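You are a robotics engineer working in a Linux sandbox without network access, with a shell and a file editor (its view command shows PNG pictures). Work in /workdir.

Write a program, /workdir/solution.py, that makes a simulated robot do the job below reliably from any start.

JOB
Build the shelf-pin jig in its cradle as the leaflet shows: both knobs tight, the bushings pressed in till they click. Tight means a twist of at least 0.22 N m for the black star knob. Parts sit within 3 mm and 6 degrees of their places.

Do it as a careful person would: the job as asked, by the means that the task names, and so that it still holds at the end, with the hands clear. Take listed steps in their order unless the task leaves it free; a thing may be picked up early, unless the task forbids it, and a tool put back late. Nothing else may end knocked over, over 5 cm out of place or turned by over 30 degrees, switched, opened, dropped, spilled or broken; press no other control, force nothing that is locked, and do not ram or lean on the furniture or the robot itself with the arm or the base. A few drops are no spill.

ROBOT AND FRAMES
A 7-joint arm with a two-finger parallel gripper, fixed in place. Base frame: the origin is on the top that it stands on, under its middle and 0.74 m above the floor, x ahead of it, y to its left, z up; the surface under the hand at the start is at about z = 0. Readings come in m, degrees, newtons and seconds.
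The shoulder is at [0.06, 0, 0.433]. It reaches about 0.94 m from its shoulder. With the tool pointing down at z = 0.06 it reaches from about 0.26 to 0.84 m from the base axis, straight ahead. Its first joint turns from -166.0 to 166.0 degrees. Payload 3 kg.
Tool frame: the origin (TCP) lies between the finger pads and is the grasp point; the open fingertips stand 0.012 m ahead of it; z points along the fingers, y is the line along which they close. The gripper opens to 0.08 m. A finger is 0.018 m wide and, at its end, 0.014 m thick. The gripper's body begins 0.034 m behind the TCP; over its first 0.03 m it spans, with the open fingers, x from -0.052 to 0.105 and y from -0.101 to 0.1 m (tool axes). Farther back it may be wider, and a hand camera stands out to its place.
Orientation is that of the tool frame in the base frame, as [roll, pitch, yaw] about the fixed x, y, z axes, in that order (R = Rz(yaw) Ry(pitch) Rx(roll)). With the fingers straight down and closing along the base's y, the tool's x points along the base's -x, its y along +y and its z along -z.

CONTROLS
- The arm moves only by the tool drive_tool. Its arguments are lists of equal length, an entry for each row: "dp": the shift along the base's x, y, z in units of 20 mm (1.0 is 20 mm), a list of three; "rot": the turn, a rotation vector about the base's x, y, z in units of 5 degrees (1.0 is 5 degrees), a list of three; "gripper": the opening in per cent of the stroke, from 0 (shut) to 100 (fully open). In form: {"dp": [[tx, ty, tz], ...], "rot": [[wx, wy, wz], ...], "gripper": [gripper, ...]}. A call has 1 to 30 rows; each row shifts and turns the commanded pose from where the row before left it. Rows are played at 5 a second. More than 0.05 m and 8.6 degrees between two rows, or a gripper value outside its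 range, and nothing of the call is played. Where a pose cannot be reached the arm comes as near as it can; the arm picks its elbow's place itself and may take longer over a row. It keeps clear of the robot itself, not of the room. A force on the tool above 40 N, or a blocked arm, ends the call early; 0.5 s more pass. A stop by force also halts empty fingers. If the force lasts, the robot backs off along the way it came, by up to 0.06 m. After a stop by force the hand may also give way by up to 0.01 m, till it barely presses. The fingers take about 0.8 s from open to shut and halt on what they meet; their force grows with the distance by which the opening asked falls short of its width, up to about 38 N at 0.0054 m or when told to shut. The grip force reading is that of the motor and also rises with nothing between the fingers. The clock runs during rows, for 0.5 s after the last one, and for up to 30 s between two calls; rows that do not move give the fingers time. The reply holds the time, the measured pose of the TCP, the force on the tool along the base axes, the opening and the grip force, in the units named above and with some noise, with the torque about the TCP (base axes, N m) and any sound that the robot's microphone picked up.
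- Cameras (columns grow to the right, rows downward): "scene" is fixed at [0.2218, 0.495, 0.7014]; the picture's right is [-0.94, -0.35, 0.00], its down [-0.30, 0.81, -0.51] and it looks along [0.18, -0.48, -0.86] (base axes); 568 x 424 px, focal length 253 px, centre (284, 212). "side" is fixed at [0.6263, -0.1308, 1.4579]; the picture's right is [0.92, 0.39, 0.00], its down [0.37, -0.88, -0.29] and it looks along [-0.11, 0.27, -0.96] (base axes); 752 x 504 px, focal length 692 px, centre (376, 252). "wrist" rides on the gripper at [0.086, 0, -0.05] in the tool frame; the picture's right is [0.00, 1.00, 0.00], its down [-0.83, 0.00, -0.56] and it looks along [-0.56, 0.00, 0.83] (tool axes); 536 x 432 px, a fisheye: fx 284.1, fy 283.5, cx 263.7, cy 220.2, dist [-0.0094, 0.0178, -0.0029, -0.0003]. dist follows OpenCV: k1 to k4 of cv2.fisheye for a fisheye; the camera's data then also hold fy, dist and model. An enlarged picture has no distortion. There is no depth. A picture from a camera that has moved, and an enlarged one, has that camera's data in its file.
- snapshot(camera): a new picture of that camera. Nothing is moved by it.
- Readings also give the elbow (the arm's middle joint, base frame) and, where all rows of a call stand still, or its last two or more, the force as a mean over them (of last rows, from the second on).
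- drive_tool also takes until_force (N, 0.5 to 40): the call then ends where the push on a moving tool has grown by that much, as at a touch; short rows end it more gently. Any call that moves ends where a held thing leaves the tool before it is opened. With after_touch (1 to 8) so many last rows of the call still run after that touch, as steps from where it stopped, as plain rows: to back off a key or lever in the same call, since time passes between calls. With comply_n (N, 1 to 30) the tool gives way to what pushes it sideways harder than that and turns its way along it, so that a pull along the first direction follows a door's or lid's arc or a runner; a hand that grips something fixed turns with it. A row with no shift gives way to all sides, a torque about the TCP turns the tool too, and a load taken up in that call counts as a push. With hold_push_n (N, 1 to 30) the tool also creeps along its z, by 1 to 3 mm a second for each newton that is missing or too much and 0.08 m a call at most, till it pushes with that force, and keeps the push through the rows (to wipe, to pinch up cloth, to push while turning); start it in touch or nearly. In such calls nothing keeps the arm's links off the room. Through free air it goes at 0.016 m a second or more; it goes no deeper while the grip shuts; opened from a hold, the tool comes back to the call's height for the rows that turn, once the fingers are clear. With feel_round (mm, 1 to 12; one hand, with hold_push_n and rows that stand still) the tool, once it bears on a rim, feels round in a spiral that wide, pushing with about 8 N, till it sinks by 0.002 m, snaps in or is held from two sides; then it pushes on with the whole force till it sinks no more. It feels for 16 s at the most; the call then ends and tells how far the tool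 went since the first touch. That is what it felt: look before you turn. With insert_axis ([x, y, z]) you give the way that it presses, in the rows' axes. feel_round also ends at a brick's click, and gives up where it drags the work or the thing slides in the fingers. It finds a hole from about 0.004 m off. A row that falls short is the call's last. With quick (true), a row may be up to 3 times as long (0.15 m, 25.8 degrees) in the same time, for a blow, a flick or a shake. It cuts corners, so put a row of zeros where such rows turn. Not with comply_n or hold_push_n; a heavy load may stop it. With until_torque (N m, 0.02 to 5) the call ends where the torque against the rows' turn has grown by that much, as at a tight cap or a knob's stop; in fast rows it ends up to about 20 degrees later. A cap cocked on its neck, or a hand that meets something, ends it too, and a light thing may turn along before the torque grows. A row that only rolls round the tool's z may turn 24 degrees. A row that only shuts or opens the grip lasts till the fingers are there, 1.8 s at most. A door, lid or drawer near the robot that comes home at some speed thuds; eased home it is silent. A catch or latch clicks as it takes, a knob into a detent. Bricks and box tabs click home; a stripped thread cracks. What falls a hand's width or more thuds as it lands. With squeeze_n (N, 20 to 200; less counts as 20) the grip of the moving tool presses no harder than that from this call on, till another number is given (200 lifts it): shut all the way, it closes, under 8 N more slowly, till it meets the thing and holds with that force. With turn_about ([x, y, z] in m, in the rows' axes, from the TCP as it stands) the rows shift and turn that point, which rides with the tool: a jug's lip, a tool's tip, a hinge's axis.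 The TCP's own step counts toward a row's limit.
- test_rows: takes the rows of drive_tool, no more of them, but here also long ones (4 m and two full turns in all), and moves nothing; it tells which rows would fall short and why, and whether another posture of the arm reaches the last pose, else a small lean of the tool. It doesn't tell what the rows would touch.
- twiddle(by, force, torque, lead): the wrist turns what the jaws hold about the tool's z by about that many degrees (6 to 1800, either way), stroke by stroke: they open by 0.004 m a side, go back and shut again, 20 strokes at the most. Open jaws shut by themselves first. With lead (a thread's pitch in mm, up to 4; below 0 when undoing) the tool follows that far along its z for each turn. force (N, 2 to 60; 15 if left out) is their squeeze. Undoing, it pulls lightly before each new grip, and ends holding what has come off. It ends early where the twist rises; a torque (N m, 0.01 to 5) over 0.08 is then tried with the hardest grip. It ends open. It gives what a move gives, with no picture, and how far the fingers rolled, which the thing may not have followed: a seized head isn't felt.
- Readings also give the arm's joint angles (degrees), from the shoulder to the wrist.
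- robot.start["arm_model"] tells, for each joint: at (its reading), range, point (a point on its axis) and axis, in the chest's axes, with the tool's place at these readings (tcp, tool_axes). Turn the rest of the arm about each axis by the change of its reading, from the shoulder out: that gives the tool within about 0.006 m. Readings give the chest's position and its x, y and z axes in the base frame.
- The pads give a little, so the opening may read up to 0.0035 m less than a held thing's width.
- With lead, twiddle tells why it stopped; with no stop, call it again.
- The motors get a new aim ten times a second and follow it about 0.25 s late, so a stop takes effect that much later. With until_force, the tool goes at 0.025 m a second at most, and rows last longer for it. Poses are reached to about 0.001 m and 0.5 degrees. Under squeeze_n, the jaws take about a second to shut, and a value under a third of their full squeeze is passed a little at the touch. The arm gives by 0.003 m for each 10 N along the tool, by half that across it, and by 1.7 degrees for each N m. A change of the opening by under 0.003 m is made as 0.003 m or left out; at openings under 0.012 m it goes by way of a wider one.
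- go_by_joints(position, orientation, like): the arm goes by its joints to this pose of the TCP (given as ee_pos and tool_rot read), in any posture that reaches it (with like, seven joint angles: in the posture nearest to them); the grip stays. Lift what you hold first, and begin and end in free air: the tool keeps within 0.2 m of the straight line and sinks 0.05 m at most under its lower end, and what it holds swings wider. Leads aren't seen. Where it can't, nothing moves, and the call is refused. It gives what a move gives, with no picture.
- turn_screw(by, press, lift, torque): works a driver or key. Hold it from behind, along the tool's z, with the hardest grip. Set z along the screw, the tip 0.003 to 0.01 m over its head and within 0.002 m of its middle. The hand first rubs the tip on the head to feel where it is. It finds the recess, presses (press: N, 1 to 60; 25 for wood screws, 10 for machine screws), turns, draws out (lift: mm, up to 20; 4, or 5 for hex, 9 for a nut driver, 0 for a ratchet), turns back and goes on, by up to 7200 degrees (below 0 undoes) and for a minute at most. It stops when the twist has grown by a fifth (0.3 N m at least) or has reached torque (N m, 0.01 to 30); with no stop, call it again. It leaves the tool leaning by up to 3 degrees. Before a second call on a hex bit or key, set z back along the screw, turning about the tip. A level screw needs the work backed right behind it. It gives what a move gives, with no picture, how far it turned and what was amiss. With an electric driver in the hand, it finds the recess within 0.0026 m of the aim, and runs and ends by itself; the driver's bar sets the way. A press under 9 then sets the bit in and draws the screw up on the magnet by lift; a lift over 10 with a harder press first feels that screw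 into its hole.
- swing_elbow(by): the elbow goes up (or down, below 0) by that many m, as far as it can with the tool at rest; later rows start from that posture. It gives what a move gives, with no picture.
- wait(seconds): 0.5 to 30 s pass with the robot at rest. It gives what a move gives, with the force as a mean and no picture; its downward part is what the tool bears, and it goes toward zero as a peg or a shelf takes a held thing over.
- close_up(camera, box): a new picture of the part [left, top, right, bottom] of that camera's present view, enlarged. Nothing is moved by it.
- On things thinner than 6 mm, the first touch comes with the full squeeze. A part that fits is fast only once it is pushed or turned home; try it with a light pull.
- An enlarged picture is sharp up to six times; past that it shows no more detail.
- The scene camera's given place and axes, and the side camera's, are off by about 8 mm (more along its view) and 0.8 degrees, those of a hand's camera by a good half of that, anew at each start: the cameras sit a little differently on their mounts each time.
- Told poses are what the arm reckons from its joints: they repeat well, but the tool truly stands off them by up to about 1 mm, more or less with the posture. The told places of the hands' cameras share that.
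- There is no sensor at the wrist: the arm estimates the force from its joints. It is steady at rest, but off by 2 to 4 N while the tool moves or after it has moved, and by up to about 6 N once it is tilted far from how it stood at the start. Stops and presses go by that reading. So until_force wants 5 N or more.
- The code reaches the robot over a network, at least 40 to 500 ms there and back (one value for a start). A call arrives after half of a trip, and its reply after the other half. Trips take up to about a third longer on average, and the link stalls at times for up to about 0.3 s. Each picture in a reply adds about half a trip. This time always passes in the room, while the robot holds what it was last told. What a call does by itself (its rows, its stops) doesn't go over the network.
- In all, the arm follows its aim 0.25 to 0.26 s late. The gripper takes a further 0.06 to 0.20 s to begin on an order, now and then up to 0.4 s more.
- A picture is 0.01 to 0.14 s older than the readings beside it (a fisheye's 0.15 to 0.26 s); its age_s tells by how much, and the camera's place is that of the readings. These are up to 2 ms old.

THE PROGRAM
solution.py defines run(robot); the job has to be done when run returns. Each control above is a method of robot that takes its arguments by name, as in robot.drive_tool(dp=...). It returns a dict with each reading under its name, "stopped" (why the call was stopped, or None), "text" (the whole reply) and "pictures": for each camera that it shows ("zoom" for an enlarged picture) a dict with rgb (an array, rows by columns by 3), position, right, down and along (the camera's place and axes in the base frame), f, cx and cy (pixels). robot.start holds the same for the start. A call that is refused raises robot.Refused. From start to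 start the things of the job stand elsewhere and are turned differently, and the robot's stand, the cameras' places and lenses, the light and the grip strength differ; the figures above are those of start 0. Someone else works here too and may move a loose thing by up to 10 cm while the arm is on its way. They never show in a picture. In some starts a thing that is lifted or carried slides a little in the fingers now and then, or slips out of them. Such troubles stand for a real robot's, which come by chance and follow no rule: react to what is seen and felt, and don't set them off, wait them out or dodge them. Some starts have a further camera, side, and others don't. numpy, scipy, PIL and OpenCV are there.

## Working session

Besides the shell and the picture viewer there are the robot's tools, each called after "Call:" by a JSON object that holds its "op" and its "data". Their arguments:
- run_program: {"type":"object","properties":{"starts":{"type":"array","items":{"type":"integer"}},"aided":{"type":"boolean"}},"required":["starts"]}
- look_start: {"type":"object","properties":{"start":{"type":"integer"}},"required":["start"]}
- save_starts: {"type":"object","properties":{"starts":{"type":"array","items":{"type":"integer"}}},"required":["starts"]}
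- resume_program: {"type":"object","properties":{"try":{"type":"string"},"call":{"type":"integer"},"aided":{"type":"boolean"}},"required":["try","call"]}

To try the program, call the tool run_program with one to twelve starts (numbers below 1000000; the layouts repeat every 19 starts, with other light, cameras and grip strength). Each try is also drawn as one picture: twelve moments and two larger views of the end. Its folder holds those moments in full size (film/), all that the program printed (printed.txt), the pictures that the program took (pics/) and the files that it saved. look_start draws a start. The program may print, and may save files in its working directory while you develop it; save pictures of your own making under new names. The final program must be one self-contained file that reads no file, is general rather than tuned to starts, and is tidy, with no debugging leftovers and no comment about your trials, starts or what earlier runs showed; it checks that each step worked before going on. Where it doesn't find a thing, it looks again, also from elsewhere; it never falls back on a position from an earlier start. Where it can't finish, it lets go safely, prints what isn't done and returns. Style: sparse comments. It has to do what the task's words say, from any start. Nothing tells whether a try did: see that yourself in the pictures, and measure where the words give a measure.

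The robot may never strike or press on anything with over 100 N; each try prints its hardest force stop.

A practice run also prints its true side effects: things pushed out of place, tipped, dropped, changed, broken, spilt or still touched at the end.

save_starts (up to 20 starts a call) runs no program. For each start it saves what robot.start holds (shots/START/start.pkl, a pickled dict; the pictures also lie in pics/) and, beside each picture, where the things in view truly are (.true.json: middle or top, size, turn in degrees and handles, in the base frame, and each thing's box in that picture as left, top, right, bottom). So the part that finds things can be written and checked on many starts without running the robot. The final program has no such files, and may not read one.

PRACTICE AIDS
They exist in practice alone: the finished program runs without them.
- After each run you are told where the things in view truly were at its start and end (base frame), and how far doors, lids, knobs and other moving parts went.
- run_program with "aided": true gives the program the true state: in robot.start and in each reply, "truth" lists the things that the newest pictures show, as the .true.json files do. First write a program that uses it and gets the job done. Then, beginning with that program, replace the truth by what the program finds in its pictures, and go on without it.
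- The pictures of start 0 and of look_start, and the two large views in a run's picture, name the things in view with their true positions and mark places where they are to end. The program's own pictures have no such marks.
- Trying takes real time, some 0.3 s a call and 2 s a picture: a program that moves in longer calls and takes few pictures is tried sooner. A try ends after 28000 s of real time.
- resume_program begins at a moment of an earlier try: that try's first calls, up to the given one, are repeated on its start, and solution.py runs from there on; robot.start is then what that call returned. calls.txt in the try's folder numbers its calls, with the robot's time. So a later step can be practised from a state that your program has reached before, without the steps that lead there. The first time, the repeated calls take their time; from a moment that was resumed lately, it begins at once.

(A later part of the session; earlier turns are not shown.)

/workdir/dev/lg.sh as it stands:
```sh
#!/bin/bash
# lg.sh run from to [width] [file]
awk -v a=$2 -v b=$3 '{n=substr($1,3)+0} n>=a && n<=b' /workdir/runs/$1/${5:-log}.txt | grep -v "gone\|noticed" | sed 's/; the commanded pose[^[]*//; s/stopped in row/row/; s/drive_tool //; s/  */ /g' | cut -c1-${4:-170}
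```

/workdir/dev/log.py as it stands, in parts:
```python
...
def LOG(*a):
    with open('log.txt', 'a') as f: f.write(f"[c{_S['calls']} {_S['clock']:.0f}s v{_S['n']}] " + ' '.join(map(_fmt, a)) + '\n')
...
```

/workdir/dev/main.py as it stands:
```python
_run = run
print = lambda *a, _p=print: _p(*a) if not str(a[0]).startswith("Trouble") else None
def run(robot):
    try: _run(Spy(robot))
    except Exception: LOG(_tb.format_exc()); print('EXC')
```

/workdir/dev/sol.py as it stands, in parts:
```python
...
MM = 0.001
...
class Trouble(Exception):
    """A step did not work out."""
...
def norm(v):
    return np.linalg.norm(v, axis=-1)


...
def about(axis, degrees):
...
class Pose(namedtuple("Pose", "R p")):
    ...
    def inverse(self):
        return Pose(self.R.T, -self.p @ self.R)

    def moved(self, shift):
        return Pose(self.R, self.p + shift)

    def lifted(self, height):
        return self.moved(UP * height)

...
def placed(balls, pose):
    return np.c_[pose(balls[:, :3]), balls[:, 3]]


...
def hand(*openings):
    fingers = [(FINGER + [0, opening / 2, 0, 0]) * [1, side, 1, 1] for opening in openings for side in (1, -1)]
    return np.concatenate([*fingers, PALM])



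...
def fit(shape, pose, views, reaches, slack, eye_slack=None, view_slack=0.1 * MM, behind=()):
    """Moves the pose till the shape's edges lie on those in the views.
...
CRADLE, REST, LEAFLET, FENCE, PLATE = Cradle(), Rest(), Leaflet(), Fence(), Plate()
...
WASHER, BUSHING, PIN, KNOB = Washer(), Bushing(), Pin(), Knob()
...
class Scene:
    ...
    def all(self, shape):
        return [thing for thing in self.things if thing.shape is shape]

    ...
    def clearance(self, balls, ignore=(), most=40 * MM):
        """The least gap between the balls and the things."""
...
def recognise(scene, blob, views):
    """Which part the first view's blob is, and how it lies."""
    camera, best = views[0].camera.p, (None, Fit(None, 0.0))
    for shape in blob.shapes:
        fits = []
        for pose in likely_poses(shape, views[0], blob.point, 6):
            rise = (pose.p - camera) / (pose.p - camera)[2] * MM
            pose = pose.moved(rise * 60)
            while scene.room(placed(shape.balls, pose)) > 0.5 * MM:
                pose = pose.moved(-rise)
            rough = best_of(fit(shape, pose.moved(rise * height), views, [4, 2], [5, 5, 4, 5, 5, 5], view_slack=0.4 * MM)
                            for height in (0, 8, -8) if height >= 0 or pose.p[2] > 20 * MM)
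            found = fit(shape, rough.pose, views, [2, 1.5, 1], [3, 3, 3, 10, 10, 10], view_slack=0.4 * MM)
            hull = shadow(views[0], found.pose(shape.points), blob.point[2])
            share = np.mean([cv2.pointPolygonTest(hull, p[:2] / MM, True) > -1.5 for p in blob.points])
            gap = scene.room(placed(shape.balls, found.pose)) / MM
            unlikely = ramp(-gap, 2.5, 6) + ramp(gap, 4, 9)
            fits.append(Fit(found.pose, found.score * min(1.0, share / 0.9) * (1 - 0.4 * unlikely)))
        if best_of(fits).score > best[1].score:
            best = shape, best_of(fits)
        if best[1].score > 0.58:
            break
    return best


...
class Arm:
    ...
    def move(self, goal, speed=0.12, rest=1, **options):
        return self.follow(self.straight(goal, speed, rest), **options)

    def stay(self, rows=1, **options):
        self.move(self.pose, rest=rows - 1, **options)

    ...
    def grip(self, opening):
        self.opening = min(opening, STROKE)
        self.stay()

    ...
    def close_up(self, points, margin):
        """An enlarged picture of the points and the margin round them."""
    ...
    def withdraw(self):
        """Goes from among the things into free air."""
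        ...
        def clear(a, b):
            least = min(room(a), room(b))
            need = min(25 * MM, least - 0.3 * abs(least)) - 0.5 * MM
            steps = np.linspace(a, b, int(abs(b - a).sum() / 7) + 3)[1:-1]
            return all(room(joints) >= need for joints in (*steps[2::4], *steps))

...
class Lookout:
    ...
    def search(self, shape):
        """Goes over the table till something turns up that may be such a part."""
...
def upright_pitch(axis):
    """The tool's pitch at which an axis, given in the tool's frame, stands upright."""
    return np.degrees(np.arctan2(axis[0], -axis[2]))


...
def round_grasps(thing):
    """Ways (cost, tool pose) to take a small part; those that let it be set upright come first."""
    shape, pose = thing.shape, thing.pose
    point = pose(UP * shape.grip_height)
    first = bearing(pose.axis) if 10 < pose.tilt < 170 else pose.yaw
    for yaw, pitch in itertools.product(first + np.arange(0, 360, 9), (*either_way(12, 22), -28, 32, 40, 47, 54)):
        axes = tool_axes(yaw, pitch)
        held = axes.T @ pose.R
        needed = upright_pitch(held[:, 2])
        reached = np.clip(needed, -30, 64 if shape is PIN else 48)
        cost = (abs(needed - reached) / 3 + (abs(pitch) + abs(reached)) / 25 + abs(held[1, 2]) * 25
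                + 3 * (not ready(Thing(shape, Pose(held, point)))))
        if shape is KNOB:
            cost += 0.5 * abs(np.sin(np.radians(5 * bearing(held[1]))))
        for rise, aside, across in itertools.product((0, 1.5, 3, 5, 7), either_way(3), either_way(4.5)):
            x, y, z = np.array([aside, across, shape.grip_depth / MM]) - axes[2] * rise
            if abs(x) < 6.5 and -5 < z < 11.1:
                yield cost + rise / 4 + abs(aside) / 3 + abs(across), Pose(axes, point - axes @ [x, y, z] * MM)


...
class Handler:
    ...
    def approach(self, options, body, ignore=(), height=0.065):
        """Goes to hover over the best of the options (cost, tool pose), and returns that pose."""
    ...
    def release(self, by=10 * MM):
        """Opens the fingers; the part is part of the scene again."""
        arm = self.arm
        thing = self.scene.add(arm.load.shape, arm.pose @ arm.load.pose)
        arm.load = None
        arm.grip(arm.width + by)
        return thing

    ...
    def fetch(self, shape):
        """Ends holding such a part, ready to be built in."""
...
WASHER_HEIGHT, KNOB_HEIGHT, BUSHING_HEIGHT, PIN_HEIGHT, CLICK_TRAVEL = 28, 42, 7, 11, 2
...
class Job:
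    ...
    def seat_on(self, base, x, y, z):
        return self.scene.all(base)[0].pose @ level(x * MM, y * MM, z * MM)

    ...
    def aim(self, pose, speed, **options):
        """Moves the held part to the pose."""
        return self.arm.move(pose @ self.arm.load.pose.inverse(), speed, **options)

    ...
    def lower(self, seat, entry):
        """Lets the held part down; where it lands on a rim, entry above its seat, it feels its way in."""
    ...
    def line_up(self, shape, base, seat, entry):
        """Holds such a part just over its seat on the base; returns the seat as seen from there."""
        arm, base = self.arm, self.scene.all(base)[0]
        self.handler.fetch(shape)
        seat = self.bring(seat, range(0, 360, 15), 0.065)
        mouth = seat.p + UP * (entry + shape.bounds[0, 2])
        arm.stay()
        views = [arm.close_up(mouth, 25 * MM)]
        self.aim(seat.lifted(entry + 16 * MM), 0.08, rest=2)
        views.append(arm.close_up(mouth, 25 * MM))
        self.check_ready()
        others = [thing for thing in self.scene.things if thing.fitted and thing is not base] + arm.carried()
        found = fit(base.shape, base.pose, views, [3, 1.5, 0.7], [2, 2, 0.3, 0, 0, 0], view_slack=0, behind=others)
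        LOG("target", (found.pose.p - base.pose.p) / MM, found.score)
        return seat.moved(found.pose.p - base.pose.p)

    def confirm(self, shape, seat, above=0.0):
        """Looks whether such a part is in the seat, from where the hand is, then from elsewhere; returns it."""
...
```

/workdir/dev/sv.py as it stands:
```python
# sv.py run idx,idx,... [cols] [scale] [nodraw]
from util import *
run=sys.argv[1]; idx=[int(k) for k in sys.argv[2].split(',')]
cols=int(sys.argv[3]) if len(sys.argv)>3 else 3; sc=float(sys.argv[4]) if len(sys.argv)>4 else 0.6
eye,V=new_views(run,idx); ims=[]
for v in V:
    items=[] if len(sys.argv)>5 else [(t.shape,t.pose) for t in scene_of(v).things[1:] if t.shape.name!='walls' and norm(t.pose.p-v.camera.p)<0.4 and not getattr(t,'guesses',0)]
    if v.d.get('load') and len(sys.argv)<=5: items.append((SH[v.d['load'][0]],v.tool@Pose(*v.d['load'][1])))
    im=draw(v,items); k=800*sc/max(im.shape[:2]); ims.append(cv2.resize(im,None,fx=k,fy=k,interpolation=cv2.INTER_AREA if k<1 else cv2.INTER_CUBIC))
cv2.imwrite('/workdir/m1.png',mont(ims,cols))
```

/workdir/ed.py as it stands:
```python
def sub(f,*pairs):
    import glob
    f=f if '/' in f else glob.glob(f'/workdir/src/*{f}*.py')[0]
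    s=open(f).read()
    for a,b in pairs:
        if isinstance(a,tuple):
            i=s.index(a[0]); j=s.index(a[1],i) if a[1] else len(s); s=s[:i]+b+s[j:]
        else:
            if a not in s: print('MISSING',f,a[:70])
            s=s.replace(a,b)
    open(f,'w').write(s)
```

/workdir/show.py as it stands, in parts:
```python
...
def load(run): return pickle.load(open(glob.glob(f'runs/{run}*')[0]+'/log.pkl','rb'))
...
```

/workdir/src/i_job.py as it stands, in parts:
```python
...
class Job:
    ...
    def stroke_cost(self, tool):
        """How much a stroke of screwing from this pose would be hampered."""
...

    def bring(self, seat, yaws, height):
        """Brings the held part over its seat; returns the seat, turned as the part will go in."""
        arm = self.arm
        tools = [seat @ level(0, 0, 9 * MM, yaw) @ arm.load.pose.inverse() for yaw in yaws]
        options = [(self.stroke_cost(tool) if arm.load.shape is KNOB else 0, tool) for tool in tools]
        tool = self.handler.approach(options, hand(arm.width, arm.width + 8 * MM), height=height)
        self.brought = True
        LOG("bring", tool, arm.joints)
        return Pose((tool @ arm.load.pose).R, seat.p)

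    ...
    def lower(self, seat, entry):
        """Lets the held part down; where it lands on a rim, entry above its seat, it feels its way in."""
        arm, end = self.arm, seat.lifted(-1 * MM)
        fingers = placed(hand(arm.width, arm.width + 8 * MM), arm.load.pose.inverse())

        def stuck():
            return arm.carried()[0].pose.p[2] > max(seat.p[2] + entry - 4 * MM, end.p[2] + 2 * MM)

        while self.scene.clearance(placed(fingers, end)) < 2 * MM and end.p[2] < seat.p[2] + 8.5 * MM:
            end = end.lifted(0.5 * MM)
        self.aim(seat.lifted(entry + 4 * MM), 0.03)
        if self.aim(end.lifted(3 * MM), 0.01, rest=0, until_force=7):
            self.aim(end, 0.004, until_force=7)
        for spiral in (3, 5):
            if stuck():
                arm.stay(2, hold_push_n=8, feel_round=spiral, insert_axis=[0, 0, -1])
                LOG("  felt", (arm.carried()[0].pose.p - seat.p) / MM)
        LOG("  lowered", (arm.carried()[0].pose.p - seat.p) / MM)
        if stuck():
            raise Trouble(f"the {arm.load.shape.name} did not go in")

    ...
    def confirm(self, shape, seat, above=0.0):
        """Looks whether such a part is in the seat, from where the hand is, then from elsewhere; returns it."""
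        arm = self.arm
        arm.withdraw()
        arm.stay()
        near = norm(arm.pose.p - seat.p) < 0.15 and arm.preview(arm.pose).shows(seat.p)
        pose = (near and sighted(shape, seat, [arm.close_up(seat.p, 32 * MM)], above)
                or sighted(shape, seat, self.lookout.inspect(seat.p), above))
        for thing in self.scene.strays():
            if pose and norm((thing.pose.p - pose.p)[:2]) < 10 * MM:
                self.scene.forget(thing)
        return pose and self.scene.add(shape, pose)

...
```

View /workdir/m1.png

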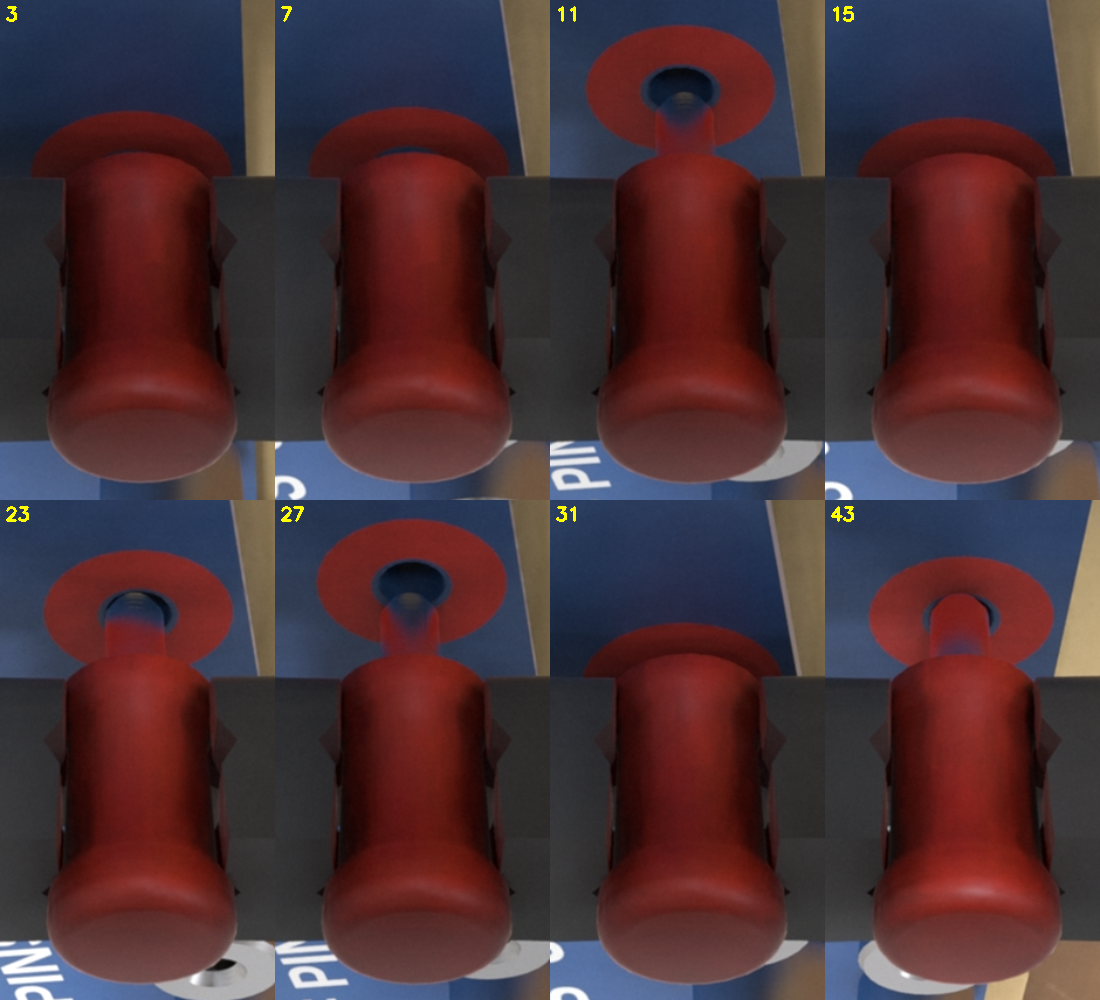

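```bash
cd /workdir; cat > dev/x_pin.py <<'E'

def _pin(j):
    arm=j.arm; seat0=j.seat_on(PLATE,*PLATE.pin_hole,PIN_HEIGHT); entry=13*MM; rng=np.random.default_rng(1)
    seat=j.line_up(PIN,PLATE,seat0,entry); seat=seat.moved(arm.pose.R@[0.7*MM,0,0]*[1,1,0]); held=arm.load.pose
    tool=seat@held.inverse()
    j.lower(seat,entry); arm.load=None
    def look():
        v=arm.close_up(seat.p,32*MM); f=fit(PIN,seat,[v],[3,1.5,1],[0.5,0.5,3,0.5,0.5,0]); return round(f.score,2),round((f.pose.p-seat.p)[2]/MM,1)
    for k in range(40):
        d=np.r_[rng.uniform(-1.3,1.3,2),0]
        arm.move(tool.lifted(7*MM),0.01); arm.move(tool.lifted(3.4*MM).moved(tool.R@d*MM),0.004)
        arm.grip(arm.width+8*MM); a=look()
        arm.move(arm.pose.lifted(0.04),0.06,rest=0); arm.stay(); b=look()
        LOG("TRY",k,d[:2],a,b)
        if b[0]<0.25: break
        arm.grip(0.026); arm.move(tool.lifted(8*MM),0.06); arm.move(tool.lifted(0*MM),0.006,until_force=7); arm.grip(0)
Job.set_pin=_pin
_at=Job.attempt
Job.attempt=lambda j,s,t=1:_at(j,s,1)
E
cd dev; python3 resume.py 027_start33 181 17 /workdir/dev/x_pin.py
```

```text
call 729
```

Call:
{"op": "resume_program", "data": {"try": "027_start33", "call": 728}}

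```text
start 33: the program ran to its end; ended at 1159 s after 44 calls; force stops 0; side effects: none; picture: runs/030_start33/film.png
truly, at the start (base frame, m): studded maple fence middle [0.314, 0.499, 0.027], turned -85.0 degrees; blue guide plate middle [0.376, 0.075, 0.016], turned 143.0 degrees; red index pin middle [0.148, 0.439, 0.018], turned -51.0 degrees; white nylon washer middle [0.238, 0.264, 0.029], turned -95.0 degrees; white nylon washer middle [0.293, 0.26, 0.029], turned -95.0 degrees; steel drill bushing middle [0.062, 0.614, 0.011], turned 73.0 degrees; steel drill bushing middle [0.039, 0.789, 0.009], turned -100.0 degrees; steel drill bushing middle [0.263, 0.643, 0.011], turned -82.0 degrees; steel drill bushing middle [0.274, 0.536, 0.011], turned 74.0 degrees; steel drill bushing middle [0.364, 0.684, 0.011], turned -21.0 degrees; black star knob middle [0.384, 0.407, 0.011], turned -98.0 degrees; black star knob middle [0.203, 0.459, 0.023], turned 124.0 degrees; jig leaflet middle [0.535, 0.496, 0.133], turned -80.0 degrees; knob holder middle [0.193, 0.268, 0.017], turned -95.0 degrees; plate rest middle [0.269, 0.123, 0.006], turned -85.0 degrees
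truly, at the end (base frame, m): studded maple fence middle [0.233, 0.491, 0.039], turned -85.0 degrees; blue guide plate middle [0.215, 0.489, 0.044], turned -85.0 degrees; red index pin middle [0.197, 0.422, 0.057], turned -128.0 degrees; white nylon washer middle [0.221, 0.608, 0.053], turned 1.0 degrees; white nylon washer middle [0.243, 0.374, 0.053], turned -78.0 degrees; steel drill bushing middle [0.199, 0.472, 0.049], turned 100.0 degrees; steel drill bushing middle [0.202, 0.44, 0.049], turned -126.0 degrees; steel drill bushing middle [0.194, 0.535, 0.049], turned -129.0 degrees; steel drill bushing middle [0.191, 0.567, 0.049], turned 83.0 degrees; steel drill bushing middle [0.197, 0.503, 0.049], turned -58.0 degrees; black star knob middle [0.245, 0.374, 0.067], turned 22.0 degrees; black star knob middle [0.221, 0.608, 0.067], turned -136.0 degrees; knob holder middle [0.193, 0.268, 0.017], turned -95.0 degrees; jig leaflet middle [0.535, 0.496, 0.133], turned -80.0 degrees; plate rest middle [0.269, 0.123, 0.006], turned -85.0 degrees; bushing holder middle [0.147, 0.734, 0.009], turned -90.0 degrees
The jig is built.
```

```bash
cd /workdir; dev/lg.sh 030_start33 0 999 120 | grep  "TRY\|TROU\|lowered" | cut -d' ' -f3- | tail -42 | cut -c1-70 | paste - - ; grep -c asked runs/030_start33/log.txt
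```

```text
v3] lowered [-0.14 0.26 1.1 ]	v5] TRY 0 [0.03 1.17] [0.34; 0.7] [0.42; 1.1]
v7] TRY 1 [-0.93 1.17] [0.34; 0.4] [0.42; 1]	v9] TRY 2 [-0.49 -0.2 ] [0.13; -0.9] [0.14; -1]
0
```

```bash
cd /workdir; dev/lg.sh 030_start33 19 44 120 moves | sed 's/ rot.*T/ T/; s/ q .*//'; cd dev; python3 sv.py 030_start33 5,6,7,8 4 0.5 n
```

```text
[c20 1130s] [203.2 408.8 105.9] F [-1.4 0.2 0.2] w 26.2 T [-0.04, -0.29, 0.07]
[c21 1131s] [204.9 408. 71. ] F [-1.1 -1.1 1.3] w 26.2 T [0.23, -0.3, -0.01]
[c22 1134s] {'until_force': 7} [204.5 407.9 63.9] F [-1.4 -0.9 0.4] w 26.2 T [0.28, -0.4, -0.06
[c23 1134s] [204.6 407.9 64. ] F [-1.1 -0.6 1. ] w 14.4 T [0.25, -0.38, -0.06]
[c24 1136s] [204.9 407.7 69.8] F [-0.8 -0.4 0.3] w 14.4 T [0.27, -0.02, 0.12]
[c25 1138s] [204.2 408.1 66.1] F [ 1.3 -3.7 0.5] w 14.4 T [0.29, -0.11, 0.05]
[c26 1139s] [203.5 409.5 66.4] F [-0.3 -0.7 1.2] w 22.4 T [0.29, -0.1, 0.06]
[c28 1141s] [203.6 409.5 106.3] F [-0.8 -0.9 0.3] w 22.4 T [0.3, -0.28, -0.02]
[c29 1142s] [203.7 409.7 106.2] F [-1. -0.9 0.2] w 22.4 T [0.3, -0.31, -0.02]
[c31 1143s] [203.6 409.6 106.1] F [-0.9 -0.9 0.3] w 26.4 T [0.29, -0.29, -0.02]
[c32 1144s] [204.1 407.8 71.2] F [-0.8 0.2 0.4] w 26.4 T [-0.11, -0.22, 0.14]
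[c33 1147s] {'until_force': 7} [205.5 408.1 63.2] F [-1.5 0.1 0. ] w 26.4 T [-0.08, -0.32, 0.09
[c34 1148s] [205.5 408.1 63.2] F [-1.2 0.2 0.4] w 14.2 T [-0.08, -0.28, 0.09]
[c35 1149s] [204.8 408.4 69.7] F [-1. -0.3 -0.3] w 14.2 T [0.16, -0.16, -0.18]
[c36 1151s] [204.9 408.4 66.3] F [-0.9 0.4 0.2] w 14.2 T [0.1, -0.17, -0.19]
[c37 1153s] [204.9 408.4 66.3] F [-1.4 -0.4 0.4] w 22.1 T [0.13, -0.22, -0.2]
[c39 1154s] [204.1 408. 106.2] F [-1.1 -0.7 -1.1] w 22.1 T [0.22, -0.1, -0.09]
[c40 1155s] [203.8 408.2 106.4] F [-0.7 -0.6 -1.1] w 22.1 T [0.19, -0.09, -0.07]
[c42 1157s] [203.6 407.7 146.7] F [-1.5 -0.8 0.8] w 22.1 T [0.22, -0.4, -0.2]
[c43 1158s] [203.9 409. 176.2] F [ 0.3 0. -0.5] w 22.1 T [0.1, -0.13, -0.21]
[c44 1159s] go_by_joints [203.1 408.7 299.4] F [-1.2 -1.3 0.9] w 22.1 T [0.09, -0.31, -0.09]
```

View /workdir/m1.png

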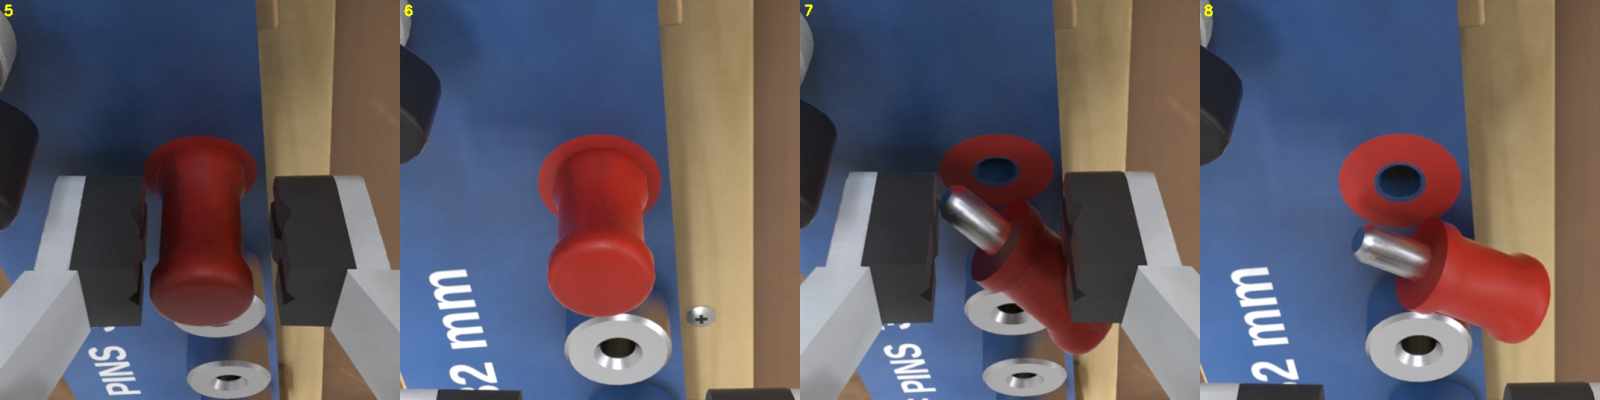

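```bash
cd /workdir; python3 - <<'E'
from ed import sub
sub('/workdir/dev/x_pin.py',('range(40)','range(100)'),('rng.uniform(-1.3,1.3,2)','rng.uniform(-0.7,0.7,2)'),
('arm.move(tool.lifted(3.4*MM).moved(tool.R@d*MM),0.004)','arm.move(tool.lifted((-3 if k<50 else 1.3 if k<75 else 3.4)*MM).moved(tool.R@d*MM),0.004,until_force=7); z=(arm.pose.p-tool.p)[2]/MM'),
('a=look()','a=0'),('LOG("TRY",k,d[:2],a,b)','LOG("TRY",k,round(z,1),b[0])'))
E
cd dev; python3 resume.py 027_start33 181 17 /workdir/dev/x_pin.py
```

```text
call 729
```

Call:
{"op": "resume_program", "data": {"try": "027_start33", "call": 728}}

```text
start 33: the program ran to its end; ended at 1322 s after 151 calls; force stops 1, the hardest at 40 N; side effects: none; picture: runs/031_start33/film.png
truly, at the start (base frame, m): studded maple fence middle [0.314, 0.499, 0.027], turned -85.0 degrees; blue guide plate middle [0.376, 0.075, 0.016], turned 143.0 degrees; red index pin middle [0.148, 0.439, 0.018], turned -51.0 degrees; white nylon washer middle [0.238, 0.264, 0.029], turned -95.0 degrees; white nylon washer middle [0.293, 0.26, 0.029], turned -95.0 degrees; steel drill bushing middle [0.062, 0.614, 0.011], turned 73.0 degrees; steel drill bushing middle [0.039, 0.789, 0.009], turned -100.0 degrees; steel drill bushing middle [0.263, 0.643, 0.011], turned -82.0 degrees; steel drill bushing middle [0.274, 0.536, 0.011], turned 74.0 degrees; steel drill bushing middle [0.364, 0.684, 0.011], turned -21.0 degrees; black star knob middle [0.384, 0.407, 0.011], turned -98.0 degrees; black star knob middle [0.203, 0.459, 0.023], turned 124.0 degrees; jig leaflet middle [0.535, 0.496, 0.133], turned -80.0 degrees; knob holder middle [0.193, 0.268, 0.017], turned -95.0 degrees; plate rest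 middle [0.269, 0.123, 0.006], turned -85.0 degrees
truly, at the end (base frame, m): studded maple fence middle [0.233, 0.491, 0.039], turned -85.0 degrees; blue guide plate middle [0.215, 0.489, 0.044], turned -85.0 degrees; red index pin middle [0.203, 0.39, 0.058], turned 179.0 degrees; white nylon washer middle [0.222, 0.609, 0.053], turned 0.0 degrees; white nylon washer middle [0.244, 0.374, 0.053], turned -78.0 degrees; steel drill bushing middle [0.2, 0.471, 0.049], turned 100.0 degrees; steel drill bushing middle [0.203, 0.44, 0.049], turned -126.0 degrees; steel drill bushing middle [0.194, 0.535, 0.049], turned -129.0 degrees; steel drill bushing middle [0.191, 0.567, 0.049], turned 83.0 degrees; steel drill bushing middle [0.197, 0.503, 0.049], turned -58.0 degrees; black star knob middle [0.245, 0.374, 0.067], turned 22.0 degrees; black star knob middle [0.221, 0.608, 0.067], turned -136.0 degrees; knob holder middle [0.193, 0.268, 0.017], turned -95.0 degrees; jig leaflet middle [0.535, 0.496, 0.133], turned -80.0 degrees; plate rest middle [0.269, 0.123, 0.006], turned -85.0 degrees; bushing holder middle [0.147, 0.734, 0.009], turned -90.0 degrees
The jig is built.
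```

```bash
cd /workdir; dev/lg.sh 031_start33 0 9999 120 | grep  "TRY\|TROU" | cut -d' ' -f5- | tr '\n' '|'
```

```text
0 0.5 0.41|1 0 0.41|2 0.4 0.42|3 0 0.42|4 -0.5 0.36|5 0.5 0.37|6 -0.4 0.38|7 -0.3 0.37|8 0.3 0.39|9 0.6 0.36|10 0.7 0.36|11 -0.2 0.35|12 -0.4 0.36|13 0.1 0.04|
```

```bash
cd /workdir; dev/lg.sh 031_start33 128 147 220 moves | sed 's/ rot.*T/ T/; s/ q .*//' | cut -c1-150; grep "passed its" runs/031_start33/log.txt | cut -c1-200; cd dev; python3 sv.py 031_start33 14,15,16 4 0.5 n
```

```text
[c129 1291s] [204.6 408.9 102.3] F [-0.2 0. -1. ] w 26 T [0.13, -0.2, -0.03]
[c130 1293s] [204.6 409.2 71.5] F [ 0. -0.8 0.3] w 26 T [0.19, -0.22, -0.03]
[c131 1295s] {'until_force': 7} [204.3 408.2 62.6] F [-1.6 0.1 -0.4] w 26 T [0.04, -0.35, -0.1]
[c132 1296s] [204.4 408.3 62.7] F [-1.6 0. -0.2] w 14.2 T [0.06, -0.38, -0.1]
[c133 1298s] [204.5 408.4 69.9] F [-0.4 0.6 -0.1] w 14.2 T [-0.14, -0.29, -0.18]
[c134 1301s] {'until_force': 7} [205.3 408.3 62.6] F [0.5 1.1 0.6] w 14 row 12: asked[-179.9, 0.3, -90.8] T [-0.06, -0.16, 0.04]
[c135 1302s] [205.3 408.3 62.6] F [0.5 0.9 0.3] w 22 T [-0.04, -0.16, 0.04]
[c136 1304s] [205.4 408.7 102.5] F [-0.7 -0.4 1. ] w 22 T [0.11, -0.31, -0.1]
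[c137 1304s] [205.2 408.3 102.4] F [-1.1 -0.7 1.1] w 22 T [0.18, -0.34, -0.11]
[c139 1305s] [205.2 408.3 102.4] F [-1.1 -0.7 1. ] w 26 T [0.17, -0.33, -0.11]
[c140 1307s] [204.8 408.5 71.1] F [0.5 0.3 1.1] w 26 T [-0.01, -0.02, -0.07]
[c141 1309s] {'until_force': 7} [204.6 408.4 63.2] F [-0.6 -0.7 0.2] w 26 T [0.11, -0.17, -0.01]
[c142 1310s] [204.6 408.2 62.5] F [-1.2 -0.7 0.2] w 23 row 1: the force on the tool passed its limit at 40 N (the readings are from after the stop)[-1
[c143 1312s] [204.9 408.9 70.5] F [-1.5 0. 0.2] w 5 T [0.02, -0.35, -0.03]
[c144 1314s] {'until_force': 7} [204.5 408.8 63.1] F [-1.5 -1. 1.7] w 5 row 11: asked[-179.8, 0.4, -91.1] T [0.12, -0.28, -0.19]
[c145 1316s] [204.5 408.7 63. ] F [-1.2 -0.8 1. ] w 13.1 T [0.11, -0.27, -0.19]
[c146 1317s] [204.7 409.1 103.9] F [-0.4 0.9 -0.4] w 13.1 T [0.17, -0.17, 0.0]
[c147 1318s] [204.6 409.1 103.5] F [-0.4 0.8 -0.4] w 13.1 T [0.18, -0.18, -0.01]
[c142 1310s v16]    drive_tool  [204.6 408.2  62.5] F [-1.2 -0.7  0.2] w 23 stopped in row 1: the force on the tool passed its limit at 40 N (the readings are from after the stop); the commanded pose 
```

View /workdir/m1.png

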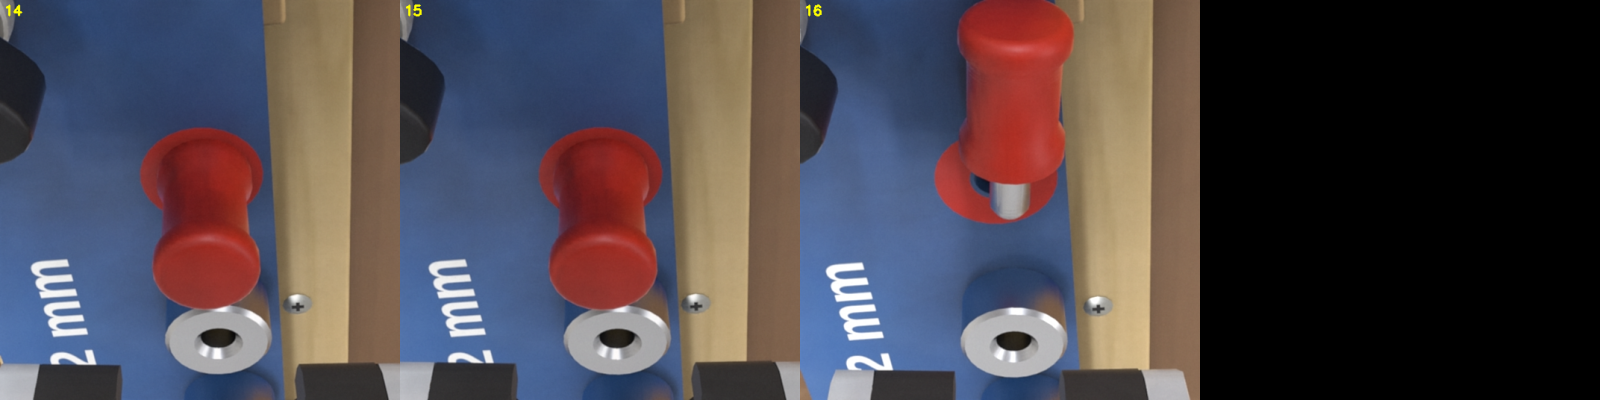

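```bash
cd /workdir; python3 - <<'E'
from ed import sub
sub('i_job',(('    def bring(self','        tool = self.handler.approach(options, hand(arm.width, arm.width + 8'),'''    def headroom(self, seat):
        """How far over its seat the held part has to stop, so that the fingers stay clear."""
        arm = self.arm
        fingers = placed(hand(arm.width, arm.width + 8 * MM), arm.load.pose.inverse())
        touchable = self.scene.all(PLATE) if arm.load.shape is PIN else ()  # Let go early, the pin may bounce out.
        return next((rise for rise in np.arange(-2, 8.5, 0.5) * MM
                     if self.scene.clearance(placed(fingers, seat.lifted(rise)), touchable, 3 * MM) >= 2 * MM), 8.5 * MM)

    def bring(self, seat, yaws, height):
        """Brings the held part over its seat; returns the seat, turned as the part will go in."""
        arm, options = self.arm, []
        for turned in (seat.turned(about(2, yaw)) for yaw in yaws):
            tool = turned.lifted(9 * MM) @ arm.load.pose.inverse()
            options.append((self.stroke_cost(tool) if arm.load.shape is KNOB else self.headroom(turned) / MM / 3, tool))
'''),
('''        arm, end = self.arm, seat.lifted(-1 * MM)
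        fingers = placed(hand(arm.width, arm.width + 8 * MM), arm.load.pose.inverse())
''','''        arm, end = self.arm, seat.lifted(self.headroom(seat))
'''),
('''        while self.scene.clearance(placed(fingers, end)) < 2 * MM and end.p[2] < seat.p[2] + 8.5 * MM:
            end = end.lifted(0.5 * MM)
''',''),
('''        near = norm(arm.pose.p - seat.p) < 0.15 and''','''        near = shape is not PIN and norm(arm.pose.p - seat.p) < 0.15 and'''))
sub('e_z_parts',('''for height in (0, 8, -8) if height >= 0 or pose.p[2] > 20 * MM)''','''for height in np.arange(8, min(-1, (blob.point - pose.p)[2] / MM - 12), -8))'''))
sub('h_handling',('''        needed = upright_pitch(held[:, 2])
''','''        if shape is PIN and abs(held[1, 2]) > 0.35:
            continue
        needed = upright_pitch(held[:, 2])
'''))
E
grep -n "def lower" -A22 src/i_job.py; grep -h -A1 "felt" runs/02[457]*/log.txt | grep "felt" | sed 's/.*felt//' | tr '\n' ' '
```

```text
166:    def lower(self, seat, entry):
167-        """Lets the held part down; where it lands on a rim, entry above its seat, it feels its way in."""
168-        arm, end = self.arm, seat.lifted(self.headroom(seat))
169-
170-        def stuck():
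171-            return arm.carried()[0].pose.p[2] > max(seat.p[2] + entry - 4 * MM, end.p[2] + 2 * MM)
172-
173-        self.aim(seat.lifted(entry + 4 * MM), 0.03)
174-        if self.aim(end.lifted(3 * MM), 0.01, rest=0, until_force=7):
175-            self.aim(end, 0.004, until_force=7)
176-        for spiral in (3, 5):
177-            if stuck():
178-                arm.stay(2, hold_push_n=8, feel_round=spiral, insert_axis=[0, 0, -1])
179-                LOG("  felt", (arm.carried()[0].pose.p - seat.p) / MM)
180-        LOG("  lowered", (arm.carried()[0].pose.p - seat.p) / MM)
181-        if stuck():
182-            raise Trouble(f"the {arm.load.shape.name} did not go in")
183-
184-    def set_bar(self, shape, seat, yaws, entry):
185-        self.handler.fetch(shape)
186-        turned = self.bring(seat, yaws, 0.06)
187-        self.aim(turned.lifted(entry + 25 * MM), 0.08)
188-        self.check_ready()
 [0.36 0.55 0.26]  [ 0.25 -1.59 -1.07]  [-2.81  0.16  0.05]  [-0.85 -0.07 -0.91]  [-2.53  0.16 -0.12]  [-0.46 -0.1   0.17]  [ 0.15 -2.22  2.38]  [ 0.69 -1.5  -0.9 ]  [-1.11  1.43 13.57]  [-5.38 -1.94  5.3 ]  [ 1.31 -0.5   0.35]  [ 0.57 -1.57 -0.45]  [ 0.68 -0.73 -0.96]  [-0.09 -0.18 -0.72]  [-1.64 -0.18 -0.04] 
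```

```bash
cd /workdir; python3 - <<'E'
import glob,re,collections,numpy as np
S=collections.defaultdict(list); O=collections.defaultdict(list); L=collections.defaultdict(list)
for f in glob.glob('runs/02[457]*/log.txt'):
    last=''
    for l in open(f):
        if 'DONE' in l: last=l.split('DONE')[1].strip()
        k={'guide plate':'washer','washer 1':'washer','washer 2':'knob','knob 1':'knob','click 5':'pin','fence':'plate','upset plate':'plate','finding the parts':'fence'}.get(last,'bushing')
        m=re.search(r'target \[(.*)\] (\S+)',l)
        if m: S[k].append(float(m[2])); O[k].append(np.hypot(*np.array(m[1].split(),float)[:2]))
        m=re.search(r'lowered \[(.*)\]',l)
        if m: L[k].append(float(m[1].split()[2]))
for k in S: print(k,np.round(sorted(S[k])[:6],2),np.round(sorted(O[k])[-5:],1))
for k in L: print(k,np.round(np.percentile(L[k],[0,10,50,90,100]),1))
print(np.round(sorted(L['pin']),1))
E
```

```text
washer [0.48 0.5  0.53 0.54 0.56 0.56] [0.9 1.  1.  1.  1.2]
knob [0.49 0.52 0.52 0.53 0.55 0.55] [1.  1.  1.1 1.1 1.6]
bushing [0.5  0.51 0.53 0.53 0.55 0.56] [2.1 2.2 2.5 2.6 2.7]
pin [0.04 0.61 0.65 0.68 0.68 0.69] [1.5 1.5 2.5 2.9 3.1]
fence [-0.9 -0.4  0.2  3.4  6.4]
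plate [0.3 0.6 0.9 2.1 2.5]
washer [0.3 1.5 4.1 4.6 5. ]
bushing [-1.1 -0.5  0.2  1.1  2.1]
pin [-1.   0.4  1.2  3.3  5.3]
[-1.   0.3  0.4  0.5  0.6  0.6  0.7  0.7  0.8  1.2  1.2  1.2  1.2  1.3
  1.3  1.4  1.6  2.1  3.3  3.4  5.3]
```

```bash
cd /workdir; python3 - <<'E'
from ed import sub
sub('i_job',('''        return seat.moved(found.pose.p - base.pose.p)''','''        if found.score < 0.25:
            raise Trouble(f"the {base.shape.name} has left its place")
        return seat.moved(found.pose.p - base.pose.p)'''))
E
cat > dev/x_pin.py <<'E'

_js3=Job.steps
def _drop(j,x,y,yaw):
    arm=j.arm
    if not arm.load:
        t=j.scene.all(PIN)[-1]; t.fitted=False; j.handler.fetch(PIN)
    seat=j.bring(j.seat_on(PLATE,x,y,26),range(0,360,15),0.065)
    j.aim(Pose(about(2,yaw)@about(0,12)@about(2,-yaw)@seat.R,seat.p),0.03); j.handler.release(25*MM); arm.withdraw(); LOG("DROPPED",x,y)
    j.brought=True; j.confirm(PIN,j.seat_on(PLATE,*PLATE.pin_hole,PIN_HEIGHT))
def _steps(j):
    s=[]; x0,y0=PLATE.pin_hole
    for x,y,yaw in [(x0,y0+9,0),(x0+12,y0+5,90),(x0-5,y0+22,180),(x0,y0+12,270),(x0+15,y0,45),(x0-30,y0+30,200)]:
        s+=[("drop",functools.partial(_drop,j,x,y,yaw)),("index pin",j.set_pin)]
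    return s
Job.steps=_steps
E
grep -n "pin_hole\|studs" src/d_shapes.py | head -3; cd dev; python3 resume.py 027_start33 181 17 /workdir/dev/x_pin.py
```

```text
115:    studs = (-118, 118)
117:    cylinders = [(x, 0, 4, 13, 39) for x in studs]
118:    marks = [np.r_[circle(5, 13, ANY, x).point, circle(5, 40, ANY, x).point] for x in studs]
call 729
```

Call:
{"op": "resume_program", "data": {"try": "027_start33", "call": 728}}

```text
start 33: the program ran to its end; ended at 2811 s after 1289 calls; force stops 0; side effects: none; picture: runs/032_start33/film.png
truly, at the start (base frame, m): studded maple fence middle [0.314, 0.499, 0.027], turned -85.0 degrees; blue guide plate middle [0.376, 0.075, 0.016], turned 143.0 degrees; red index pin middle [0.148, 0.439, 0.018], turned -51.0 degrees; white nylon washer middle [0.238, 0.264, 0.029], turned -95.0 degrees; white nylon washer middle [0.293, 0.26, 0.029], turned -95.0 degrees; steel drill bushing middle [0.062, 0.614, 0.011], turned 73.0 degrees; steel drill bushing middle [0.039, 0.789, 0.009], turned -100.0 degrees; steel drill bushing middle [0.263, 0.643, 0.011], turned -82.0 degrees; steel drill bushing middle [0.274, 0.536, 0.011], turned 74.0 degrees; steel drill bushing middle [0.364, 0.684, 0.011], turned -21.0 degrees; black star knob middle [0.384, 0.407, 0.011], turned -98.0 degrees; black star knob middle [0.203, 0.459, 0.023], turned 124.0 degrees; jig leaflet middle [0.535, 0.496, 0.133], turned -80.0 degrees; knob holder middle [0.193, 0.268, 0.017], turned -95.0 degrees; plate rest middle [0.269, 0.123, 0.006], turned -85.0 degrees
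truly, at the end (base frame, m): studded maple fence middle [0.233, 0.491, 0.039], turned -85.0 degrees; blue guide plate middle [0.215, 0.488, 0.044], turned -85.0 degrees; red index pin middle [0.205, 0.407, 0.055], turned 161.0 degrees; white nylon washer middle [0.221, 0.608, 0.053], turned 1.0 degrees; white nylon washer middle [0.243, 0.373, 0.053], turned -78.0 degrees; steel drill bushing middle [0.199, 0.471, 0.049], turned 100.0 degrees; steel drill bushing middle [0.202, 0.439, 0.049], turned -126.0 degrees; steel drill bushing middle [0.194, 0.535, 0.049], turned -129.0 degrees; steel drill bushing middle [0.191, 0.566, 0.049], turned 83.0 degrees; steel drill bushing middle [0.197, 0.503, 0.049], turned -58.0 degrees; black star knob middle [0.245, 0.374, 0.067], turned 22.0 degrees; black star knob middle [0.221, 0.607, 0.067], turned -136.0 degrees; knob holder middle [0.193, 0.268, 0.017], turned -95.0 degrees; plate rest middle [0.269, 0.123, 0.006], turned -85.0 degrees; jig leaflet middle [0.535, 0.496, 0.133], turned -80.0 degrees; bushing holder middle [0.147, 0.734, 0.009], turned -90.0 degrees
EXC
```

```bash
cd /workdir; dev/lg.sh 032_start33 0 9999 135 | grep -v "recognised\|target\|last look\|until_force\|bring\|DONE drop" | cut -d' ' -f1,3- | sed 's/index pin//; s/ tool \[[^]]*\]/ T/' | cut -c1-100| head -70
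```

```text
[c7 v0] DROPPED 80 -8
[c16 v4] red [0.3913; 0.4072]
[c28 v8] drag  [214.33 387.32 58.78] yaw 179.74 tilt 90.1@-90 [ 9.06 33.81 0. ] [214.33 387.32 78.72
[c44 v12] grasp  [219.09 408.64 58.6 ] yaw -179.06 tilt 90.8@-89 T yaw -89.49 tilt 168.0@91 [ 5
[c49 v13] gripped 13.8 [-1.53 0.32 11.06] yaw 95.64 tilt 101.5@-0
[c53 v14] in hand [-0.49 0.19 10.79] yaw 97.04 tilt 102.4@1 score 0.59 [ 0.98 0.02 -0.21] 13.8
[c56 v14] park [-40. 500. 23.86] yaw -150.00 tilt 125.0@-150 [-47.5 495.88 17.27] yaw 94.91 tilt 22.
[c75 v19] grasp  [-72.6 481.65 8.47] yaw 118.47 tilt 89.8@-151 T yaw -151.49 tilt 180.0 [100.8 
[c80 v20] gripped 13.9 [-5.9 -0.03 6.13] yaw 90.09 tilt 90.2@0
[c84 v21] in hand [-5.39 -0.14 5.79] yaw 90.31 tilt 90.9@0 score 0.61 [ 1. 0. -0.02] 13.9
[c87 v21] park [-40. 500. 23.59] yaw -120.00 tilt 125.0@-120 [-40.71 498.5 15.85] yaw 137.25 tilt 34
[c109 v26] grasp  [-46.99 489.24 8.72] yaw 149.04 tilt 90.0@-121 T yaw 59.02 tilt 133.0@59 [ 84
[c114 v27] gripped 12.7 [-1.19 -0.27 11.83] yaw -100.48 tilt 137.1@-179
[c118 v28] in hand [-2.1 -0.11 12.19] yaw -100.65 tilt 135.3@180 score 0.65 [-0.7 0. -0.71] 12.6
[c122 v28] park [-40. 500. 26.68] yaw 60.00 tilt 144.0@-120 [-44.53 492.38 18.05] yaw 164.52 tilt 8.
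[c141 v33] grasp  [-59.69 467.84 8.12] yaw 149.37 tilt 89.8@-121 T yaw -120.69 tilt 180.0 [101.
[c146 v34] gripped 14 [-5.8 0.68 5.7 ] yaw 89.85 tilt 90.1@-0
[c150 v35] in hand [-5.55 -0.07 5.51] yaw 90.20 tilt 89.5@0 score 0.58 [1. 0. 0.01] 14
[c152 v35] park [-40. 500. 23.35] yaw -150.00 tilt 125.0@-150 [-41.12 499.27 15.64] yaw 133.07 tilt 
[c173 v40] grasp  [-52.86 493.59 8.41] yaw 120.05 tilt 89.9@-150 T yaw 30.09 tilt 133.0@30 [ 67
[c178 v41] gripped 13 [-1.08 -0.14 10.95] yaw -77.55 tilt 137.3@-180
[c182 v42] in hand [-1.62 -0.12 11.47] yaw -78.22 tilt 135.9@180 score 0.62 [-0.7 0. -0.72] 13
[c182 v42] TROUBLE the  could not be set upright
[c186 v42] park [-40. 500. 26.39] yaw 60.00 tilt 144.0@-120 [-44.13 493.09 18.06] yaw 133.80 tilt 8.
[c205 v47] grasp  [-58.67 467.04 8.31] yaw 152.10 tilt 89.7@-118 T yaw -117.99 tilt 180.0 [102.
[c210 v48] gripped 13.9 [-6.11 0.26 5.44] yaw 89.77 tilt 90.1@-0
[c214 v49] in hand [-5.1 -0.13 5.37] yaw 89.93 tilt 90.8@0 score 0.55 [ 1. 0. -0.01] 13.9
[c216 v49] park [-40. 500. 23.1] yaw -150.00 tilt 125.0@-150 [-41.21 499.15 15.84] yaw 133.29 tilt 3
[c238 v54] grasp  [-52.19 494.47 8.26] yaw 119.42 tilt 89.7@-150 T yaw 29.50 tilt 133.0@30 [ 57
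[c243 v55] gripped 12.8 [-1.03 0.07 11.87] yaw -77.84 tilt 137.4@-180
[c247 v56] in hand [-1.7 -0.18 12.16] yaw -78.92 tilt 135.8@179 score 0.63 [-0.7 0.01 -0.72] 12.8
[c251 v56] park [-40. 500. 26.9] yaw 60.00 tilt 144.0@-120 [-44.42 492.71 18.06] yaw 134.48 tilt 8.2
[c272 v61] grasp  [-64.86 464.31 8.16] yaw 145.84 tilt 89.9@-124 T yaw 55.80 tilt 133.0@56 [ 90
[c277 v62] gripped 13 [-0.99 0.19 12.29] yaw -103.08 tilt 137.2@-180
[c281 v63] in hand [-1.22 -0. 12.41] yaw -102.95 tilt 136.9@-180 score 0.62 [-0.68 -0. -0.73] 13
[c285 v63] park [-40. 500. 27.67] yaw 60.00 tilt 143.0@-120 [-44.22 492.69 18.49] yaw 167.45 tilt 6.
[c304 v68] grasp  [-59.33 469.35 8.11] yaw 148.12 tilt 89.7@-122 T yaw -121.97 tilt 180.0 [ 96.
[c309 v69] gripped 13.9 [-5.85 0.26 5.86] yaw 89.85 tilt 90.3@-0
[c313 v70] in hand [-5.02 -0.13 5.44] yaw 89.87 tilt 90.9@0 score 0.59 [ 1. 0. -0.02] 13.9
[c315 v70] park [-40. 500. 23.09] yaw -150.00 tilt 125.0@-150 [-41.3 499.1 15.86] yaw 133.39 tilt 34
[c336 v75] grasp  [-53.02 494.06 8.32] yaw 120.36 tilt 89.8@-150 T yaw 30.43 tilt 133.0@30 [ 67.
[c341 v76] gripped 12.7 [-1.16 -0.23 12.09] yaw -78.27 tilt 137.1@180
[c345 v77] in hand [-1.8 -0.12 12.31] yaw -78.99 tilt 135.8@180 score 0.64 [-0.7 0.01 -0.72] 12.7
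[c349 v77] park [-40. 500. 26.96] yaw 60.00 tilt 144.0@-120 [-44.45 492.54 18.06] yaw 134.72 tilt 8.
[c371 v82] grasp  [-55.28 470.08 8.22] yaw 155.78 tilt 89.6@-114 T yaw -105.32 tilt 152.0@75 [ 
[c376 v83] gripped 13 [-1.49 -1.41 12.01] yaw 90.56 tilt 118.0@10
[c380 v84] in hand [-0.13 -0.24 15.08] yaw 81.04 tilt 129.4@1 score 0.51 [ 0.77 0.01 -0.63] 13
[c391 v87] in hand [ 0.58 -0.19 15.04] yaw 80.59 tilt 130.3@0 score 0.76 [ 0.76 0.01 -0.65] 13
[c394 v87] {'hold_push_n': 8, 'feel_round': 3, 'insert_axis': [0, 0, -1]} [191.7 403.1 76.7] F [-2.1
[c394 v87] felt [-3.17 1.27 12.33]
[c395 v87] {'hold_push_n': 8, 'feel_round': 5, 'insert_axis': [0, 0, -1]} [184.1 403.4 65.3] F [-0.4
[c395 v87] felt [-10.79 1.98 1.23]
[c395 v87] lowered [-10.79 1.98 1.23]
[c409 v91] red [0.3913; 0.3913]
[c409 v91] TROUBLE the  does not sit right
[c418 v95] red [0.3913; 0.4266]
[c430 v99] grasp  [ 73.16 347.44 8.09] yaw -52.98 tilt 88.9@37 T yaw 37.24 tilt 168.0@-143 [ 64
[c435 v100] gripped 14.2 [-7.77 -0.37 8.54] yaw 92.56 tilt 102.9@-0
[c439 v101] in hand [-10.34 0.08 9.41] yaw 91.26 tilt 99.1@-1 score 0.50 [ 0.99 -0.01 -0.16] 14.2
[c442 v101] park [-40. 500. 30.8] yaw -120.00 tilt 125.0@-120 [-40.96 498.5 16.93] yaw 139.97 tilt 2
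[c462 v106] grasp  [-55.76 471.88 8.4 ] yaw 151.41 tilt 89.8@-119 T yaw -118.65 tilt 180.0 [ 97
[c467 v107] gripped 13.9 [-6.01 -0.23 5.58] yaw 89.87 tilt 90.2@-0
[c471 v108] in hand [-5.39 -0.12 5.34] yaw 89.72 tilt 91.0@-0 score 0.60 [ 1. -0. -0.02] 13.8
[c473 v108] park [-40. 500. 23.34] yaw -150.00 tilt 125.0@-150 [-41.05 499.26 15.86] yaw 132.09 tilt
[c494 v113] grasp  [-47.09 490.39 8.57] yaw 124.61 tilt 89.8@-145 T yaw 34.60 tilt 133.0@35 [ 6
[c499 v114] gripped 12.4 [-2.09 0.83 12.37] yaw -91.82 tilt 137.1@-180
[c503 v115] in hand [-2.06 -0.06 13.06] yaw -91.63 tilt 135.6@-180 score 0.66 [-0.7 -0. -0.71] 12.4
[c507 v115] park [ -0. 500. 27.67] yaw -30.00 tilt 143.0@150 [ -8.2 504.8 18.48] yaw 62.36 tilt 7.4@
[c527 v120] grasp  [-38.37 524.55 8.6 ] yaw 56.96 tilt 90.4@147 T yaw 147.11 tilt 152.0@-33 [ 87
[c532 v121] gripped 14 [-2.56 0.28 9.87] yaw 81.87 tilt 117.4@0
```

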